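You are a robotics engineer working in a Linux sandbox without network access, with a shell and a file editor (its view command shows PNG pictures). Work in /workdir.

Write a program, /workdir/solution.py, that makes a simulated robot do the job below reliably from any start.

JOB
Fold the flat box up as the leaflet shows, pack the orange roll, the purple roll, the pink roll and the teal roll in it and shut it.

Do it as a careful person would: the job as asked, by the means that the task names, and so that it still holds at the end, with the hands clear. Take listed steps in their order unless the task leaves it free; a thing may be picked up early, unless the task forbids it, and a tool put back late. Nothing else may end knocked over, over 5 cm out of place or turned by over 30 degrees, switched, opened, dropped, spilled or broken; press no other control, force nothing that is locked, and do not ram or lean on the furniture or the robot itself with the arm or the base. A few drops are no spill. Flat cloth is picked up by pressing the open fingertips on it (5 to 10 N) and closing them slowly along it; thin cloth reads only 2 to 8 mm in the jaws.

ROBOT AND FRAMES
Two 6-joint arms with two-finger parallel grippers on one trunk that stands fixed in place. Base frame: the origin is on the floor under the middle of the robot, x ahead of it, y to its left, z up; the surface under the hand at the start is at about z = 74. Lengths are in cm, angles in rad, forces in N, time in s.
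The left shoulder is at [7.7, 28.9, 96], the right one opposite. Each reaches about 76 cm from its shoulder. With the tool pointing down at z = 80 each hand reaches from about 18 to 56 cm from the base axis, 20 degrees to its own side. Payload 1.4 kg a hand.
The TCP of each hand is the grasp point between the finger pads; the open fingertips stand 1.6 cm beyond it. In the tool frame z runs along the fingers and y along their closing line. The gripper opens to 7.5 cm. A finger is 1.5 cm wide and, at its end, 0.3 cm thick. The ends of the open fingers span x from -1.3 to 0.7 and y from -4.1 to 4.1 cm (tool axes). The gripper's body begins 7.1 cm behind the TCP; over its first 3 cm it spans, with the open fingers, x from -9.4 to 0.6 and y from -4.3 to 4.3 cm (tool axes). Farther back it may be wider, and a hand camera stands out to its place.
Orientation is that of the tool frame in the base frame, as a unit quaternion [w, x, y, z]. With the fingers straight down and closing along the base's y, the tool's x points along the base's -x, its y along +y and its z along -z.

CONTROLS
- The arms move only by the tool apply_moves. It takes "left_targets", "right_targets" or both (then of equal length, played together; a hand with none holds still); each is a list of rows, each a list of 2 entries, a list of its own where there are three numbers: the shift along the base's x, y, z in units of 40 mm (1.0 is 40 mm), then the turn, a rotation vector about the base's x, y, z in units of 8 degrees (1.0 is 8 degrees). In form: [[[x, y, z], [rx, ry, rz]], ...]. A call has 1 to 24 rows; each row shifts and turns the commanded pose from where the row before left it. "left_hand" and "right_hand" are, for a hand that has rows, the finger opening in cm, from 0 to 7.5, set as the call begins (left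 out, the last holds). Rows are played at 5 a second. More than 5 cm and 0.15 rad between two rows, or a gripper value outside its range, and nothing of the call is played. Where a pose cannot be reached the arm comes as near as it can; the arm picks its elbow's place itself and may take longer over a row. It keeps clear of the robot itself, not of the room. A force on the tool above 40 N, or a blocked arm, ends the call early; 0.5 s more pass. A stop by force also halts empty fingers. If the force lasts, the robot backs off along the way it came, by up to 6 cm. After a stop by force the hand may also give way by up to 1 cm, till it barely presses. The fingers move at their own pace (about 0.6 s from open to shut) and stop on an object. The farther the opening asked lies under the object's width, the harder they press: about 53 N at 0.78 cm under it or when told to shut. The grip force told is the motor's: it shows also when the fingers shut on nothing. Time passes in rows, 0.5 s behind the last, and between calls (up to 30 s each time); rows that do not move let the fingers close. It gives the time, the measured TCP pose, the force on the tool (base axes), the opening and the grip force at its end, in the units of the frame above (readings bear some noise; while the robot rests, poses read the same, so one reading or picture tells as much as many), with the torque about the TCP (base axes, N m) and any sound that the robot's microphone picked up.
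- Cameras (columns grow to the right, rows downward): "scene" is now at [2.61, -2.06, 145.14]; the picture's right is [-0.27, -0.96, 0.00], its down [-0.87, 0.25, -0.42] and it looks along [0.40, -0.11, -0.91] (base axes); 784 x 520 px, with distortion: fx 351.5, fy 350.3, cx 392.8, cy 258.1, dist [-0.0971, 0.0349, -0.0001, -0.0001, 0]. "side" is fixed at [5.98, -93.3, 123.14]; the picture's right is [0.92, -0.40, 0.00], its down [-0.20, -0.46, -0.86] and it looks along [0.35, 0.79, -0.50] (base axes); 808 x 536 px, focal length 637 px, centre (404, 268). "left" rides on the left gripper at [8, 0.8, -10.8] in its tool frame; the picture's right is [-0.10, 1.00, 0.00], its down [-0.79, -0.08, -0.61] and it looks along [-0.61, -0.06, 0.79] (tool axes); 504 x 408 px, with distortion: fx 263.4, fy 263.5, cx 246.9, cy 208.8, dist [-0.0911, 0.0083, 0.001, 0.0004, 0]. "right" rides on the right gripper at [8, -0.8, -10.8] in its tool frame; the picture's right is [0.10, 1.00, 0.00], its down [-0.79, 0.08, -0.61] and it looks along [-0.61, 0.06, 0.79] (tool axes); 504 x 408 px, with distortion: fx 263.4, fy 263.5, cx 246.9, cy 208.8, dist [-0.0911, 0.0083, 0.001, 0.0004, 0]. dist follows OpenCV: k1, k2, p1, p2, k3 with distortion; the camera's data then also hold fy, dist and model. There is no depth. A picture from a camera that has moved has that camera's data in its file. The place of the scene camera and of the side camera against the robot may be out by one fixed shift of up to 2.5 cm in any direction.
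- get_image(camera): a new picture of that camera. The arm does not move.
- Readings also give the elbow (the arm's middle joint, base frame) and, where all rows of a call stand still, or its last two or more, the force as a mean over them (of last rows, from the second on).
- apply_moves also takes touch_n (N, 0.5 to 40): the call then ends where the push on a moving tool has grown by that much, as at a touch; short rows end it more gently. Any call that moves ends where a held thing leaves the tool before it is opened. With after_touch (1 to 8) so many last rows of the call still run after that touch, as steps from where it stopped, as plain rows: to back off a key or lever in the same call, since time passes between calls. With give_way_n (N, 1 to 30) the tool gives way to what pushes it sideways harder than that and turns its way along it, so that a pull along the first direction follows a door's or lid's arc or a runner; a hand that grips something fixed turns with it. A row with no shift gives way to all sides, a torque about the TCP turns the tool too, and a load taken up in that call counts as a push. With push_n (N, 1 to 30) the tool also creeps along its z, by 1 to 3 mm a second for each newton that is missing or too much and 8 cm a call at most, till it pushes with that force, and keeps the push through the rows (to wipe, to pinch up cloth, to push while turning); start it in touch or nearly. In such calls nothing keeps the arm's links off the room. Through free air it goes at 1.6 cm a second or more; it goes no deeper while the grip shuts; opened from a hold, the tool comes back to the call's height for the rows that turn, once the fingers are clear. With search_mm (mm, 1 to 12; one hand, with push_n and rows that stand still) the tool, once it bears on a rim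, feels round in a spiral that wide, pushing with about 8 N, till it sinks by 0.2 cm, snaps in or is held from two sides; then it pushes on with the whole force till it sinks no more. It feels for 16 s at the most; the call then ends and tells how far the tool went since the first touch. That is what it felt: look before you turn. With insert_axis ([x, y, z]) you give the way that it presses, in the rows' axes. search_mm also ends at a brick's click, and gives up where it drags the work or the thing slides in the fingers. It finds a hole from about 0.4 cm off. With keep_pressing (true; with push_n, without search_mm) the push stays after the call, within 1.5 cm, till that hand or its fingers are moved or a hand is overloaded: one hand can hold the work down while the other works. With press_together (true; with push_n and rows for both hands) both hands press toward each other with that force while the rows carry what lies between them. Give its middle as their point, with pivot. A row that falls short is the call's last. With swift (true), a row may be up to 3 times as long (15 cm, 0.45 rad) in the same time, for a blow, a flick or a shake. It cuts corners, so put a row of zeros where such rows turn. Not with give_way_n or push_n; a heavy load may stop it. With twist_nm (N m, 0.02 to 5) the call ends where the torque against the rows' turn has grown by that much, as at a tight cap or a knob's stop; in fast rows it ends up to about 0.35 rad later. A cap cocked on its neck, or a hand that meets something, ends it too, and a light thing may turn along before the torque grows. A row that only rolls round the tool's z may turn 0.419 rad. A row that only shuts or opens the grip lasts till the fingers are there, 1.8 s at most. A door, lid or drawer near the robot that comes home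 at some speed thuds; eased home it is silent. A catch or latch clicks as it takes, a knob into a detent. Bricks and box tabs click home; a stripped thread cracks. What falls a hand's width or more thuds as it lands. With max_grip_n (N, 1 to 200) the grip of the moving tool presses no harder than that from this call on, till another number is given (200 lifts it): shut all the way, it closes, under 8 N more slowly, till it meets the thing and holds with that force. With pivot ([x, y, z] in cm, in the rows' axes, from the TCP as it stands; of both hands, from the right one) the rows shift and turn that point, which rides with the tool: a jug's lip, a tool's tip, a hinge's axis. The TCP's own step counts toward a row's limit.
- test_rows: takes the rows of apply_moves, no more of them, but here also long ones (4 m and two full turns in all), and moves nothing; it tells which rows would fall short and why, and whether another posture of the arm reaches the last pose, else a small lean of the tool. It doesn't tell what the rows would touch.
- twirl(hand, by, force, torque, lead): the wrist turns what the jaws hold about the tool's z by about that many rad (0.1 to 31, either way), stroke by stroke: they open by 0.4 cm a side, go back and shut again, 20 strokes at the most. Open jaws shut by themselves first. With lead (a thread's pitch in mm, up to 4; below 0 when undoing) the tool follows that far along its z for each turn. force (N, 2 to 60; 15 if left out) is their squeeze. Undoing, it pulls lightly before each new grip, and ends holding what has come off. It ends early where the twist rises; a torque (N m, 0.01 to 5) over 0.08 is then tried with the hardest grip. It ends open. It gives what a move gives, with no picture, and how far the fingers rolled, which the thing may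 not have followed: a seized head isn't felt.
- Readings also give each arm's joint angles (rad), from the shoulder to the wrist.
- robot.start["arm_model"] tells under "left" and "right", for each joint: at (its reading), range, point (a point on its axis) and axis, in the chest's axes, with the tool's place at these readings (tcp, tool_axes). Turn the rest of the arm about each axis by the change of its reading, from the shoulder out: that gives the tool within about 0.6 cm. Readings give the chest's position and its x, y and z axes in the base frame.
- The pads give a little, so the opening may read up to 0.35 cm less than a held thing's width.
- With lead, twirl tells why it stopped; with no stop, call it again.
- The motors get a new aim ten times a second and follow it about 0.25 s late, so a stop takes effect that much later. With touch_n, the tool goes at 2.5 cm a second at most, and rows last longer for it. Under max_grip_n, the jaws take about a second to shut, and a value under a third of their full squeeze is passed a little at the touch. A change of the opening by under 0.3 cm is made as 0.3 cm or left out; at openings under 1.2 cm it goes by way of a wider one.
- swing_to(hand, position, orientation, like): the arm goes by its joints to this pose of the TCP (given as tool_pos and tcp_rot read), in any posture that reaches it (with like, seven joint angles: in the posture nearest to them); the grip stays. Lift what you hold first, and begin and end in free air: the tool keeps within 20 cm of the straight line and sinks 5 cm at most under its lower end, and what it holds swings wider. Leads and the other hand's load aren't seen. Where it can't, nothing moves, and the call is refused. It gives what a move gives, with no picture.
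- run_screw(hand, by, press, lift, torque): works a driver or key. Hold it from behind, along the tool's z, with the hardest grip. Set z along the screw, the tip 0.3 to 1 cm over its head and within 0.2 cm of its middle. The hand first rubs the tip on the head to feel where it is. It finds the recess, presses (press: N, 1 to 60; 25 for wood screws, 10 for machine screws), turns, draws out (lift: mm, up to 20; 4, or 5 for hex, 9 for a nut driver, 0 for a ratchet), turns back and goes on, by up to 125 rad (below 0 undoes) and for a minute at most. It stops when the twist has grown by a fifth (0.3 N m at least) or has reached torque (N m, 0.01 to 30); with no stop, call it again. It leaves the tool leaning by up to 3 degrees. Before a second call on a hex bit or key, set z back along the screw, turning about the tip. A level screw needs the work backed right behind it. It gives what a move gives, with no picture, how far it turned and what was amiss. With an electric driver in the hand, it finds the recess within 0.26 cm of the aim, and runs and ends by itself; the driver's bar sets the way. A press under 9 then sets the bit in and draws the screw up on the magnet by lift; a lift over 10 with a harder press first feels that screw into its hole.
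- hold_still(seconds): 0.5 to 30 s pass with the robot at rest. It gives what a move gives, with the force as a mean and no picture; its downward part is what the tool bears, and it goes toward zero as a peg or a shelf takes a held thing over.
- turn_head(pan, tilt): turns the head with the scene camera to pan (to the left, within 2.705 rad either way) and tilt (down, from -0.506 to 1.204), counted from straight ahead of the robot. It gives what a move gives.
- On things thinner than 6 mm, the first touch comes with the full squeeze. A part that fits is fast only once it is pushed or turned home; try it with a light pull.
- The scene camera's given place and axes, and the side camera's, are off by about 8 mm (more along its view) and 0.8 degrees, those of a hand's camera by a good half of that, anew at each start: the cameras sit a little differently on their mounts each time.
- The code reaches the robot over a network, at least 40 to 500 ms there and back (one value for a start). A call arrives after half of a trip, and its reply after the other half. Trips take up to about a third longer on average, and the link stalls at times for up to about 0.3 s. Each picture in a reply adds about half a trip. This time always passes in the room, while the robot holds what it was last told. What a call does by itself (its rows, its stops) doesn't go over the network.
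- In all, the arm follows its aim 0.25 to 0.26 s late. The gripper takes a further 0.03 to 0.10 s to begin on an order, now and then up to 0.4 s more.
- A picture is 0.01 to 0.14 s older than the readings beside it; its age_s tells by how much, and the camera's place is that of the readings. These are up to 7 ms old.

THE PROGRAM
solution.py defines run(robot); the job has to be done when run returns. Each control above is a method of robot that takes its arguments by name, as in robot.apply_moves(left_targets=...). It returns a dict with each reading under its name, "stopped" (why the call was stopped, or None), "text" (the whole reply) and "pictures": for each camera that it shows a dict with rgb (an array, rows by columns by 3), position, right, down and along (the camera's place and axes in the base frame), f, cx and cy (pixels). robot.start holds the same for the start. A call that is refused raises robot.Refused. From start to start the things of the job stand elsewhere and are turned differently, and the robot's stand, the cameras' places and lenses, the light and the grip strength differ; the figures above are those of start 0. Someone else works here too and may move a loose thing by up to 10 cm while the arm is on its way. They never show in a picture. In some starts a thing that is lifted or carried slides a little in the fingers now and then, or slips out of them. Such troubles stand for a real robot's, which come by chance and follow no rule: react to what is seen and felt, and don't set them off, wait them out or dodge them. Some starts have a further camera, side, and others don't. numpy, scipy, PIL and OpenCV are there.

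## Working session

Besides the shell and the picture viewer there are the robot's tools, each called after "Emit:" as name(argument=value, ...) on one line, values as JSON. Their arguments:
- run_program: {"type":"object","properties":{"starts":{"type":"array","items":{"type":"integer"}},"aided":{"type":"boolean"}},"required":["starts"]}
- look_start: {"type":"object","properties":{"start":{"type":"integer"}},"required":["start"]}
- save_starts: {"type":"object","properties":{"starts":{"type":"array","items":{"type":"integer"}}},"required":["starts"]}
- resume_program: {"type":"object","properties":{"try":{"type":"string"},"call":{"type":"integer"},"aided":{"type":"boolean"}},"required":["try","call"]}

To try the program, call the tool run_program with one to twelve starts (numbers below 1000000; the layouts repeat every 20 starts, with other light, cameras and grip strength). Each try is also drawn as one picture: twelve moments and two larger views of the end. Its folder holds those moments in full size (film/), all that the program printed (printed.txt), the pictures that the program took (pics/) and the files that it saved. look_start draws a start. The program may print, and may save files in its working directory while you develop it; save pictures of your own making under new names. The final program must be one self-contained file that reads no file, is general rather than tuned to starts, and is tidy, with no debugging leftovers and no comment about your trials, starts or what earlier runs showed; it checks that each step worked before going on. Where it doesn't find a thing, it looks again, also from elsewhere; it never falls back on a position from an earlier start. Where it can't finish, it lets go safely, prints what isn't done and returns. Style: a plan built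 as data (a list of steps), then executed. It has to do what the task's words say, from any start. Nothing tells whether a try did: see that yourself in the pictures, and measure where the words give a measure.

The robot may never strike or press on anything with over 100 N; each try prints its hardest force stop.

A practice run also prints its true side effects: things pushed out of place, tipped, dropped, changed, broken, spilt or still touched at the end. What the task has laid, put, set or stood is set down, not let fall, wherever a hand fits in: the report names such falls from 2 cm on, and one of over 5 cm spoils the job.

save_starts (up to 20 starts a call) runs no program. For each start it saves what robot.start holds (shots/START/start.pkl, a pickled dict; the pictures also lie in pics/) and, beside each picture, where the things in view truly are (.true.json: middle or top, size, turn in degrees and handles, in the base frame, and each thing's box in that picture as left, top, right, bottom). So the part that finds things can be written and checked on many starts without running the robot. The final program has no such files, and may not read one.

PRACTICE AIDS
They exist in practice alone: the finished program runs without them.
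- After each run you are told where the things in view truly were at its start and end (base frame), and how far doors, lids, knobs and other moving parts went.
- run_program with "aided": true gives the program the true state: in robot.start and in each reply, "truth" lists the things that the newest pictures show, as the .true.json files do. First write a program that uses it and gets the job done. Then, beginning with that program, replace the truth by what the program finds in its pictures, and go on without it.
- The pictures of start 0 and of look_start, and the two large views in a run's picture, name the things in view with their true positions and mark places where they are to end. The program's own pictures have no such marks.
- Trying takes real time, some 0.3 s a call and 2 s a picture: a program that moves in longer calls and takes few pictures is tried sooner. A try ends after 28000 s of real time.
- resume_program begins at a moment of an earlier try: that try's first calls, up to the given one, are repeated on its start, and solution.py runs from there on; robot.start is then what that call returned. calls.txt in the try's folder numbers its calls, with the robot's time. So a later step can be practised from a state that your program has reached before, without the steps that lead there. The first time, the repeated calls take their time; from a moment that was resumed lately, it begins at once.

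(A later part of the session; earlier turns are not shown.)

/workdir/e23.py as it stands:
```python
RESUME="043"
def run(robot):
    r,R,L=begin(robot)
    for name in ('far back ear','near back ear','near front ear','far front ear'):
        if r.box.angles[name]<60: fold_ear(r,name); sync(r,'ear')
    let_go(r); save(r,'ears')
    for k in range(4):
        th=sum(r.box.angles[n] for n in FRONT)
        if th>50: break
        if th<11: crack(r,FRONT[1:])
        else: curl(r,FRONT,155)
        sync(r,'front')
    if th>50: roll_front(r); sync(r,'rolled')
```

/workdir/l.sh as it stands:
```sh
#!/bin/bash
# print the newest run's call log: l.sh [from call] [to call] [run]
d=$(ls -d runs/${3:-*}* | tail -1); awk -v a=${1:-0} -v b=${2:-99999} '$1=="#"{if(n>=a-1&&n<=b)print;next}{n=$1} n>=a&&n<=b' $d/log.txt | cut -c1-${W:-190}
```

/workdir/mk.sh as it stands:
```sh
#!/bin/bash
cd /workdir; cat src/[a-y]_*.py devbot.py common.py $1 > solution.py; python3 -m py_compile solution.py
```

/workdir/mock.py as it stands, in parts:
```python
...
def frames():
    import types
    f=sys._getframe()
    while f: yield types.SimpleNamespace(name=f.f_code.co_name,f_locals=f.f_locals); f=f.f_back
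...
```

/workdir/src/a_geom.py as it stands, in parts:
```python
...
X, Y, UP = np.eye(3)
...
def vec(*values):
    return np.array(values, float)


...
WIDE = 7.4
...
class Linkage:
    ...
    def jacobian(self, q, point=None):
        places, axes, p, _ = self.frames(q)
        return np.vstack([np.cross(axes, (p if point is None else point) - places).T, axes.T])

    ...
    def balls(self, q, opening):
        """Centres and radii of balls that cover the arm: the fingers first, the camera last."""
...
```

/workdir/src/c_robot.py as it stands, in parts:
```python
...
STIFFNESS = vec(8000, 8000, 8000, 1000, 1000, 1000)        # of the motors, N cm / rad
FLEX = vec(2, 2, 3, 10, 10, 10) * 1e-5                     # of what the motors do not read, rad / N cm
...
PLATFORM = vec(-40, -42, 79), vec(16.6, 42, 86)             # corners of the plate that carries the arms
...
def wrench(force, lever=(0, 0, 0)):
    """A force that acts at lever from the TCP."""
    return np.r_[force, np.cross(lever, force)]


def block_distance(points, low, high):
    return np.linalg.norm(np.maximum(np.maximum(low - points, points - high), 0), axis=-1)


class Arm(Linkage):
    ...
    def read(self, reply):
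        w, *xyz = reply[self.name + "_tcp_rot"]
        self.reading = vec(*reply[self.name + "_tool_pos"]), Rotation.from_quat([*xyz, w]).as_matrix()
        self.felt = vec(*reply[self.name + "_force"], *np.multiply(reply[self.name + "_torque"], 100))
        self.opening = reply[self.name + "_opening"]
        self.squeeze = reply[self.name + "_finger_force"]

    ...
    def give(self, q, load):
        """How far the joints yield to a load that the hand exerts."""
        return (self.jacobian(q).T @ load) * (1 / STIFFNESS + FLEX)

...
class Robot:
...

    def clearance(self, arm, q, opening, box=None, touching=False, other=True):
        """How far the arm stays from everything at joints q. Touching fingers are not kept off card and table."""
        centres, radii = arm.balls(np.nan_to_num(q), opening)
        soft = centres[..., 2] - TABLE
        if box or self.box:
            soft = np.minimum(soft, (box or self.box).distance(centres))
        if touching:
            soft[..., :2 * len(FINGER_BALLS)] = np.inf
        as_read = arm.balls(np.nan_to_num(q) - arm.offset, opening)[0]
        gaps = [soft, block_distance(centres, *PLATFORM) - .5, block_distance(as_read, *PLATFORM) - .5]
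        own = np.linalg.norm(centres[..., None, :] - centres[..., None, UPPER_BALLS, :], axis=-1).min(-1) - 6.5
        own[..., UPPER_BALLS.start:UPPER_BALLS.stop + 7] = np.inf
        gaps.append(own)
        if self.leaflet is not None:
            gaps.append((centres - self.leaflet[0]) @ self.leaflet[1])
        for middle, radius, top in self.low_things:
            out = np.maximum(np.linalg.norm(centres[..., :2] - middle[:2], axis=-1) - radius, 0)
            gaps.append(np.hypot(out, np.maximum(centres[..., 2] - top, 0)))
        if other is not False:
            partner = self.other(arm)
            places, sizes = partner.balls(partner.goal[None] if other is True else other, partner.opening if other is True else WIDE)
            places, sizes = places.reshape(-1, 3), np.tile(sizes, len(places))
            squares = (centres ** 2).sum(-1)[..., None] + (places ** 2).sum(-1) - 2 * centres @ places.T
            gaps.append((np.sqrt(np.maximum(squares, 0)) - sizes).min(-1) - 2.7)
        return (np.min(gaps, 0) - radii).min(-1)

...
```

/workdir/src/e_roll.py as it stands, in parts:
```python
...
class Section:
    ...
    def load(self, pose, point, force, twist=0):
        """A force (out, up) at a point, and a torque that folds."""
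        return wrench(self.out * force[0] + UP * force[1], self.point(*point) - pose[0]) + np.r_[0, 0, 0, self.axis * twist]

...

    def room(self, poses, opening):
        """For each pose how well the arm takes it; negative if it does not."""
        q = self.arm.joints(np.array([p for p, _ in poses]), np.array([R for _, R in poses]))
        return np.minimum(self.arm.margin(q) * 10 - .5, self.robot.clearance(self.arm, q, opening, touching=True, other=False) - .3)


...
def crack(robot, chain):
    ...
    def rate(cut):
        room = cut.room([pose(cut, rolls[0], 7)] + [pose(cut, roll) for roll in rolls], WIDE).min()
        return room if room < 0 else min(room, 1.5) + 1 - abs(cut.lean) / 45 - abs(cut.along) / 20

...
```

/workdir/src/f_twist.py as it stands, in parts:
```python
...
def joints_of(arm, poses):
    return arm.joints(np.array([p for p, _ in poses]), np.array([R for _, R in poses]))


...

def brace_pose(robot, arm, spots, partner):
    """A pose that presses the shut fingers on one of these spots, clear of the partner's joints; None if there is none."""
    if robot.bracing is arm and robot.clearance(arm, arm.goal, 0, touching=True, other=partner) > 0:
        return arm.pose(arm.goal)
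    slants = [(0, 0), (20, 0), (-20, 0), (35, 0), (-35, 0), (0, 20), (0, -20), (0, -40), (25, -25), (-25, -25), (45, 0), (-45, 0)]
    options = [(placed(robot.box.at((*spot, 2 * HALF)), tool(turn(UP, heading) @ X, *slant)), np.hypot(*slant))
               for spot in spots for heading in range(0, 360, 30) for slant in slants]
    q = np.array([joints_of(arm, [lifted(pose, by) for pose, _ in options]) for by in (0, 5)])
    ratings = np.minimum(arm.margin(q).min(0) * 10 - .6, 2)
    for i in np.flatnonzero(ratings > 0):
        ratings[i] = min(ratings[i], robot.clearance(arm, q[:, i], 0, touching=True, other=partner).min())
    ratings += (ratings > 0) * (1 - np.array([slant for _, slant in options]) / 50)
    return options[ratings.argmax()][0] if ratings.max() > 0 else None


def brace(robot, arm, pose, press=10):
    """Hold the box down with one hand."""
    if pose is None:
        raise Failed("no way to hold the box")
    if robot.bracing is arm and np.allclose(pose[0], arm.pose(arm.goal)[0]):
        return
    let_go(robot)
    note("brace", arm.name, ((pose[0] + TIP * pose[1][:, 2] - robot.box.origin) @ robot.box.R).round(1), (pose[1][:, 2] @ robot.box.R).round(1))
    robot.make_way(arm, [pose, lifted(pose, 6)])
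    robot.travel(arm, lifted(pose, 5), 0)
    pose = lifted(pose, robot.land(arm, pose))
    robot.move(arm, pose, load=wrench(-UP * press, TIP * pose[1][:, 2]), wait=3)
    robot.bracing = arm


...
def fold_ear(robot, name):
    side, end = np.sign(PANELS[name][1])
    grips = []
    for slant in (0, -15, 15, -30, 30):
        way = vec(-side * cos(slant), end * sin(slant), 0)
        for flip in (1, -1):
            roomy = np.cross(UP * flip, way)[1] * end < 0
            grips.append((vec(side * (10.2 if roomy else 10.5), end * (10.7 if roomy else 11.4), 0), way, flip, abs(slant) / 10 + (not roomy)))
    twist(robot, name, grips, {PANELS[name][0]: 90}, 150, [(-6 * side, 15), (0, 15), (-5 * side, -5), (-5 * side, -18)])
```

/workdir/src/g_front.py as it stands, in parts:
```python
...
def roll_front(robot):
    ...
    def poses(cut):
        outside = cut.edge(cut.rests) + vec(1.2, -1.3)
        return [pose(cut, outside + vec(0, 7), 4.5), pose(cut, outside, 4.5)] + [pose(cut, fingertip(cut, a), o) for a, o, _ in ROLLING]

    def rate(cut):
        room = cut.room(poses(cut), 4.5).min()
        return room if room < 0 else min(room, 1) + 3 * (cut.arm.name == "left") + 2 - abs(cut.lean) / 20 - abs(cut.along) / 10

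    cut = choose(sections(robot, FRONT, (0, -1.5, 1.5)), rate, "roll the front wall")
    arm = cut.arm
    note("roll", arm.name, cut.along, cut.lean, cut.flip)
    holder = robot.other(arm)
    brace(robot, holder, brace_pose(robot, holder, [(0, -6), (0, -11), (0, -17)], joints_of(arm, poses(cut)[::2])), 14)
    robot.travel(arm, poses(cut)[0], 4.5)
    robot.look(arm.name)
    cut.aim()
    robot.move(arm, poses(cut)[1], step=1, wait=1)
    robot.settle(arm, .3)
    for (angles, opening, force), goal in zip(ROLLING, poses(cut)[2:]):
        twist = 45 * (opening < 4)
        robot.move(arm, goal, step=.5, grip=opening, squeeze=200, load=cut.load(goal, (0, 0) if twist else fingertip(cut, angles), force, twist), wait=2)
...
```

```bash
cd /workdir; python3 - <<'E'
s=open('/workdir/src/c_robot.py').read()
s=s.replace('''        return (self.jacobian(q).T @ load) * (1 / STIFFNESS + FLEX)''','''        places, axes, p, _ = self.frames(q)
        return (np.cross(axes, p[..., None, :] - places) @ load[:3] + axes @ load[3:]) * (1 / STIFFNESS + FLEX)''')
s=s.replace("def clearance(self, arm, q, opening, box=None, touching=False, other=True):","def clearance(self, arm, q, opening, box=None, touching=False, other=True, press=0):")
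s=s.replace('''        centres, radii = arm.balls(np.nan_to_num(q), opening)
        soft''','''        q = np.nan_to_num(q)
        centres, radii = arm.balls(q, opening)
        soft''')
s=s.replace('''        as_read = arm.balls(np.nan_to_num(q) - arm.offset, opening)[0]
''','''        as_told = arm.balls(q - arm.offset + arm.give(q, wrench(-1.2 * press * UP)), opening)[0]
''').replace("block_distance(as_read, *PLATFORM)","block_distance(as_told, *PLATFORM)")
open('/workdir/src/c_robot.py','w').write(s)
s=open('/workdir/src/f_twist.py').read()
s=s.replace("def brace_pose(robot, arm, spots, partner):","def brace_pose(robot, arm, spots, partner, press=8):").replace("q[:, i], 0, touching=True, other=partner)","q[:, i], 0, touching=True, other=partner, press=press)").replace("def brace(robot, arm, pose, press=10)","def brace(robot, arm, pose, press=8)")
open('/workdir/src/f_twist.py','w').write(s)
s=open('/workdir/src/g_front.py').read()
s=s.replace("joints_of(arm, poses(cut)[::2])), 14)","joints_of(arm, poses(cut)[::2]), 14), 14)").replace("cut.room(poses(cut), 4.5)","cut.room(poses(cut), 4.5, 12)")
open('/workdir/src/g_front.py','w').write(s)
s=open('/workdir/src/e_roll.py').read()
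s=s.replace("def room(self, poses, opening):","def room(self, poses, opening, press=5):").replace("touching=True, other=False) - .3)","touching=True, other=False, press=press) - .3)").replace("for roll in rolls], WIDE).min()","for roll in rolls], WIDE, press).min()")
open('/workdir/src/e_roll.py','w').write(s)
E
sed -i 's/RESUME="043"/RESUME="044"/' e23.py; ./mk.sh e23.py; time python3 mock.py 18 189
```

```text
twist far front ear right [10.5 11.4  0. ] [-0.97  0.26  0.  ] -1 2.5 [ 15. 150.]
brace left [-6.  15.   0.3] [ 0.5 -0.3 -0.8]Traceback (most recent call last):
  File "/workdir/mock.py", line 56, in <module>
    G['run'](m)
    ~~~~~~~~^^^
  File "solution.py", line 1299, in run
    if r.box.angles[name]<60: fold_ear(r,name); sync(r,'ear')
                              ~~~~~~~~^^^^^^^^
  File "solution.py", line 1132, in fold_ear
    twist(robot, name, grips, {PANELS[name][0]: 90}, 150, [(-6 * side, 15), (0, 15), (-5 * side, -5), (-5 * side, -18)])
    ~~~~~^^^^^^^^^^^^^^^^^^^^^^^^^^^^^^^^^^^^^^^^^^^^^^^^^^^^^^^^^^^^^^^^^^^^^^^^^^^^^^^^^^^^^^^^^^^^^^^^^^^^^^^^^^^^^^^
  File "solution.py", line 1121, in twist
    robot.move(arm, astride(robot.box, grip, back[-1][1], 6), step=1.2)
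    ~~~~~~~~~~^^^^^^^^^^^^^^^^^^^^^^^^^^^^^^^^^^^^^^^^^^^^^^^^^^^^^^^^^
  File "solution.py", line 628, in move
    return self.play({arm.name: path}, None if grip is None else {arm.name: grip},
           ~~~~~~~~~^^^^^^^^^^^^^^^^^^^^^^^^^^^^^^^^^^^^^^^^^^^^^^^^^^^^^^^^^^^^^^
                     None if load is None else {arm.name: load}, **options)
                     ^^^^^^^^^^^^^^^^^^^^^^^^^^^^^^^^^^^^^^^^^^^^^^^^^^^^^^
  File "solution.py", line 592, in play
    raise Failed(f"the {name} arm cannot reach there")
sol.Failed: the right arm cannot reach there

real	0m2.306s
user	0m3.225s
sys	0m0.243s
```

Emit:
resume_program(try="044_start18", call=189, aided=true)

```text
start 18: the program crashed; ended at 402 s after 23 calls; force stops 0; side effects: none; picture: runs/045_start18/film.png
truly, at the start (base frame, cm): flat box middle [39.5, -10.4, 74.1], turned 173.0 degrees; orange roll middle [35.6, 22.7, 75.5], turned -141.0 degrees; flat box inside top [39.4, -10.5, 74.3], turned 173.0 degrees; purple roll middle [35.4, 14.1, 75.5], turned -106.0 degrees; pink roll middle [44.2, 22.6, 75.5], turned -71.0 degrees; teal roll middle [44.0, 14.0, 75.5], turned -36.0 degrees; flat box right side middle [29.4, -9.2, 74.1], turned to 0.0 degrees (shut 90.0, open 0.0); flat box right front ear middle [30.7, 1.5, 74.1], turned to 0.0 degrees (shut 90.0, open 0.0); label roll tray middle [39.8, 18.4, 74.6], turned -91.0 degrees; flat box right back ear middle [28.2, -19.7, 74.1], turned to 0.0 degrees (shut 90.0, open 0.0); flat box front wall middle [40.7, 0.2, 74.1], turned to -0.0 degrees (shut 90.0, open 0.0); flat box wall top middle [40.9, 2.5, 74.1], turned to 0.0 degrees (shut 90.0, open 0.0); flat box back wall middle [38.2, -20.9, 74.1], turned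 to -0.0 degrees (shut 90.0, open 0.0); flat box inner wall middle [41.2, 4.7, 74.1], turned to 0.0 degrees (shut 90.0, open 0.0); flat box right lid wing middle [27.9, -30.2, 74.1], turned to 0.0 degrees (shut 90.0, open 0.0); flat box left side middle [49.5, -11.5, 74.1], turned to 0.0 degrees (shut 90.0, open 0.0)
truly, at the end (base frame, cm): flat box middle [41.1, -20.7, 74.2], turned -154.0 degrees; flat box inside top [41.2, -20.9, 74.3], turned -154.0 degrees; purple roll middle [35.4, 14.1, 75.5], turned -106.0 degrees; pink roll middle [44.2, 22.6, 75.5], turned -71.0 degrees; teal roll middle [44.0, 14.0, 75.5], turned -36.0 degrees; flat box left front ear middle [43.0, -8.8, 76.5], turned to 48.0 degrees (shut 90.0, open 0.0); flat box front wall middle [36.5, -11.1, 74.2], turned to 0.6 degrees (shut 90.0, open 0.0); flat box wall top middle [35.5, -9.1, 74.2], turned to 0.7 degrees (shut 90.0, open 0.0); flat box inner wall middle [34.5, -7.1, 74.3], turned to 0.4 degrees (shut 90.0, open 0.0); flat box left side middle [48.9, -16.9, 76.1], turned to 75.9 degrees (shut 90.0, open 0.0); flat box right front ear middle [31.6, -15.6, 76.6], turned to 79.4 degrees (shut 90.0, open 0.0); flat box right side middle [33.3, -24.5, 76.1], turned to 76.0 degrees (shut 90.0, open 0.0); flat box left back ear middle [50.8, -25.8, 76.6], turned to 77.9 degrees (shut 90.0, open 0.0); label roll tray middle [39.8, 18.4, 74.6], turned -91.0 degrees; flat box back wall middle [45.7, -30.3, 74.2], turned to -0.1 degrees (shut 90.0, open 0.0); flat box right back ear middle [39.1, -31.4, 76.6], turned to 78.4 degrees (shut 90.0, open 0.0)
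truly, parts that move: flat box right side turns from 90 (shut) to 0 (open) degrees: 0 at the start, 0 to 90.9 on the way, 76 at the end; flat box right front ear turns from 90 (shut) to 0 (open) degrees: 0 at the start, -1.1 to 151.1 on the way, 79.4 at the end; flat box right back ear turns from 90 (shut) to 0 (open) degrees: 0 at the start, 0 to 78.8 on the way, 78.4 at the end; flat box front wall turns from 90 (shut) to 0 (open) degrees: -0 at the start, -4.9 to 2.3 on the way, 0.6 at the end; flat box wall top turns from 90 (shut) to 0 (open) degrees: 0 at the start, 0 to 1.3 on the way, 0.7 at the end; flat box back wall turns from 90 (shut) to 0 (open) degrees: -0 at the start, -1.6 to 4.8 on the way, -0.1 at the end; flat box inner wall turns from 90 (shut) to 0 (open) degrees: 0 at the start, 0 to 2.4 on the way, 0.4 at the end; flat box right lid wing turns from 90 (shut) to 0 (open) degrees: 0 at the start, 0 to 0.5 on the way, 0.5 at the end
twist far front ear right [10.5 11.4  0. ] [-0.97  0.26  0.  ] -1 2.5 [ 15. 150.]
brace left [-6.  15.   0.3] [ 0.5 -0.3 -0.8]
KEY 203 taken 
Traceback (most recent call last):
  File "solution.py", line 1299, in run
    if r.box.angles[name]<60: fold_ear(r,name); sync(r,'ear')
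                              ~~~~~~~~^^^^^^^^
  File "solution.py", line 1132, in fold_ear
    twist(robot, name, grips, {PANELS[name][0]: 90}, 150, [(-6 * side, 15), (0, 15), (-5 * side, -5), (-5 * side, -18)])
    ~~~~~^^^^^^^^^^^^^^^^^^^^^^^^^^^^^^^^^^^^^^^^^^^^^^^^^^^^^^^^^^^^^^^^^^^^^^^^^^^^^^^^^^^^^^^^^^^^^^^^^^^^^^^^^^^^^^^
  File "solution.py", line 1121, in twist
    robot.move(arm, astride(robot.box, grip, back[-1][1], 6), step=1.2)
    ~~~~~~~~~~^^^^^^^^^^^^^^^^^^^^^^^^^^^^^^^^^^^^^^^^^^^^^^^^^^^^^^^^^
  File "solution.py", line 628, in move
    return self.play({arm.name: path}, None if grip is None else {arm.name: grip},
           ~~~~~~~~~^^^^^^^^^^^^^^^^^^^^^^^^^^^^^^^^^^^^^^^^^^^^^^^^^^^^^^^^^^^^^^
  File "solution.py", line 592, in play
    raise Failed(f"the {name} arm cannot reach there")
<run_path>.Failed: the right arm cannot reach there
```

```bash
cd /workdir; ./l.sh 190 215
```

```text
190 let_go:1068 R3 e-0.2,-0.5,0.0 r-1,0,0 F0,0,-2 T0,-5,-1 o0.0g46 | fs76 ns76 ffe-1 nfe80 fbe78 nbe79 B34.6,-15.6,-10.0
191 let_go:1069 R5 e0.3,-0.5,-0.1 r-1,-1,0 F1,0,-2 T0,-2,-1 o0.0g46 | 
# brace left [-6.  15.   0.3] [ 0.5 -0.3 -0.8]
192 travel:721 L24 e-0.4,0.3,-0.2 r1,1,0 F0,0,2 T-1,2,-3 o0.0g45 | 
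193 travel:721 L2 e-0.1,0.0,0.0 r0,0,0 F1,0,2 T2,7,-3 o0.0g45 | 
194 land:649 L10 e-0.1,-0.1,0.1 r0,0,0 F1,0,1 T0,4,-1 o0.0g45 | 
195 land:654 L2 e-0.1,-0.1,0.2 r0,0,0 F0,1,2 T4,6,-1 o0.0g45 | 
196 land:654 L2 e-0.1,-0.1,0.2 r0,0,0 F0,0,2 T1,7,-4 o0.0g46 | 
197 land:654 L2 e-0.1,-0.1,0.2 r0,0,0 F0,-1,1 T-2,8,0 o0.0g45 | 
198 land:654 L2 e0.0,-0.2,0.2 r0,0,0 F0,0,3 T2,11,0 o0.0g45 | 
199 land:654 L2 e0.1,-0.2,0.4 r0,0,0 F0,0,3 T3,6,0 o0.0g45 | 
200 land:654 L2 e0.3,-0.3,0.7 r0,-1,0 F0,1,6 T4,10,0 o0.0g45 |  B34.7,-15.9,-11.0
201 brace:1061 L4 e0.3,-0.5,0.1 r-1,-1,0 F2,-3,4 T-4,-9,6 o0.0g45 | 
202 travel:721 R20 e-0.3,-0.1,-0.3 r0,0,0 F0,0,1 T-7,1,7 o5.5g0 | 
204 twist:1108 R5 e-0.2,-0.2,0.0 r0,0,0 F-3,-2,0 T-2,2,3 o5.5g0 | 
205 twist:1110 R6 e0.0,-0.2,0.0 r0,0,0 F1,-1,1 T-5,4,5 o5.5g0 | 
206 twist:1111 R8 e0.8,0.1,-0.2 r1,-1,-2 F5,2,1 T-14,8,-20 o0.2g59 | fs88 ffe12 fw-2 iw2 B35.3,-15.9,-8.0
207 twist:1115 R7 e1.5,2.1,0.4 r3,-2,-6 F-3,1,0 T1,-7,-72 o0.5g59 | fs84 ffe40 fw-5 wt1 bw1 B37.3,-15.4,0.0
208 twist:1115 R5 e1.1,1.8,0.1 r2,-3,-3 F-4,-1,2 T-24,-9,-24 o0.3g58 | ffe80 fw-4 B36.8,-15.7,-1.0
209 twist:1115 R5 e1.0,2.7,-0.1 r5,-3,-6 F-2,1,1 T12,-6,-85 o0.2g59 | fs82 ffe110 fw-0 wt-0 iw0 bw-0 B37.1,-15.7,1.0
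210 twist:1115 R5 e0.5,1.1,0.2 r2,-2,1 F3,3,0 T14,10,-10 o0.2g59 | fs79 fw2 bw-2 B41.1,-20.3,30.0
211 twist:1119 R13 e0.5,-0.7,0.7 r-2,-3,2 F-5,-3,4 T-49,-50,14 o0.2g59 | fs81 ffe48 fw1 bw5 B41.1,-20.7,26.0
212 twist:1120 R4 e-0.3,-0.4,-0.2 r-1,0,1 F-6,-3,0 T0,-3,3 o3.0g0 | fs76 bw-0
```

```bash
cd /workdir; ls runs/045*/film runs/045*/pics | tr '\n' ' '; python3 - <<'E'
import cv2,glob,numpy as np
a=cv2.imread(glob.glob('runs/045*/fit_*.png')[0]) if glob.glob('runs/045*/fit_*.png') else cv2.imread(sorted(glob.glob('runs/045*/pics/*right.png'))[-1])
b=cv2.imread(sorted(glob.glob('runs/045*/film/*.png'))[-1]); a=cv2.resize(a,None,fx=b.shape[0]/a.shape[0],fy=b.shape[0]/a.shape[0])
cv2.imwrite('v/m.png',np.hstack([a[:b.shape[0]],b]))
E
```

```text
runs/045_start18/film: 00_315s.png 01_315s.png 02_332s.png 03_332s.png 04_351s.png 05_351s.png 06_371s.png 07_371s.png 08_392s.png 09_392s.png 10_402s.png 11_402s.png  runs/045_start18/pics: 246_right.json 246_right.png 
```

View /workdir/v/m.png

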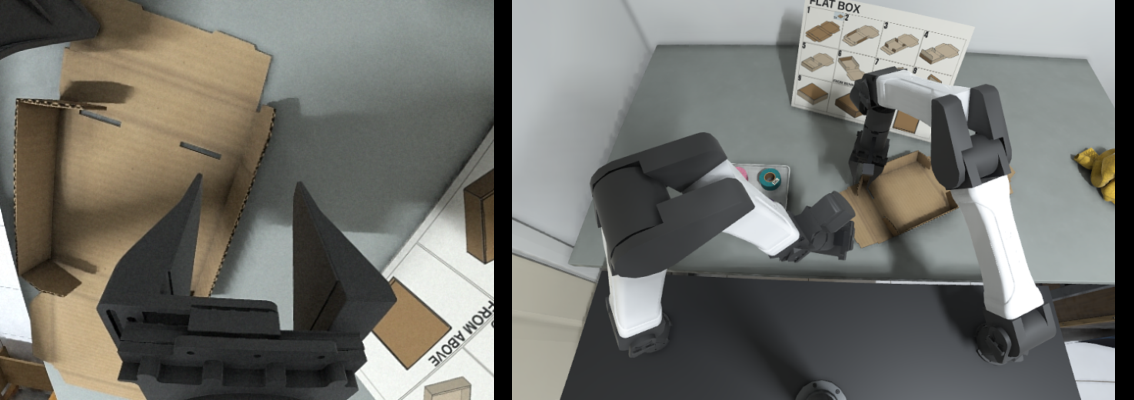

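```bash
cd /workdir; python3 - <<'E'
s=open('/workdir/src/f_twist.py').read()
s=s.replace("back[-1][1], 6), step=1.2)","back[-1][1], 3.5), step=1.2)")
s=s.replace('''            grips.append((vec(side * (10.2''','''            if slant <= 15 * roomy:
                grips.append((vec(side * (10.2''')
s=s.replace("for slant in (0, -15, 15, -30, 30):","for slant in (0, -15, 15):")
open('/workdir/src/f_twist.py','w').write(s)
E
./mk.sh e23.py; time python3 mock.py 18 189
```

```text
twist far front ear left [10.5 11.4  0. ] [-0.97 -0.26  0.  ] -1 2.5 [  0.  127.5]
brace right [-6.  15.   0.3] [ 0.  0. -1.]
== ear: call 214
== ears: call 216
crack ['wall top', 'inner wall'] right 0 0 1
== front: call 237
crack ['wall top', 'inner wall'] right 0 0 1
== front: call 256
crack ['wall top', 'inner wall'] right 0 0 1
== front: call 275
crack ['wall top', 'inner wall'] right 0 0 1
== front: call 294
real	0m9.746s
user	0m13.136s
sys	0m1.005s
```

```bash
cd /workdir && ls && wc -l src/*.py devbot.py common.py e23.py mock.py
```

```text
__pycache__
cam.py
common.py
devbot.py
dv.py
e17.py
e18.py
e19.py
e20.py
e21.py
e22.py
e23.py
e24.py
flatfit.py
l.sh
mk.sh
mock.py
mont.py
old
p.sh
pics
runs
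shots
solution.py
src
start0
t11.py
t12.py
t13.py
t14.py
t15.py
v
  274 src/a_geom.py
  196 src/b_vision.py
  313 src/c_robot.py
   36 src/d_fold.py
  201 src/e_roll.py
  113 src/f_twist.py
   51 src/g_front.py
   79 devbot.py
   32 common.py
   13 e23.py
   56 mock.py
 1364 total
```

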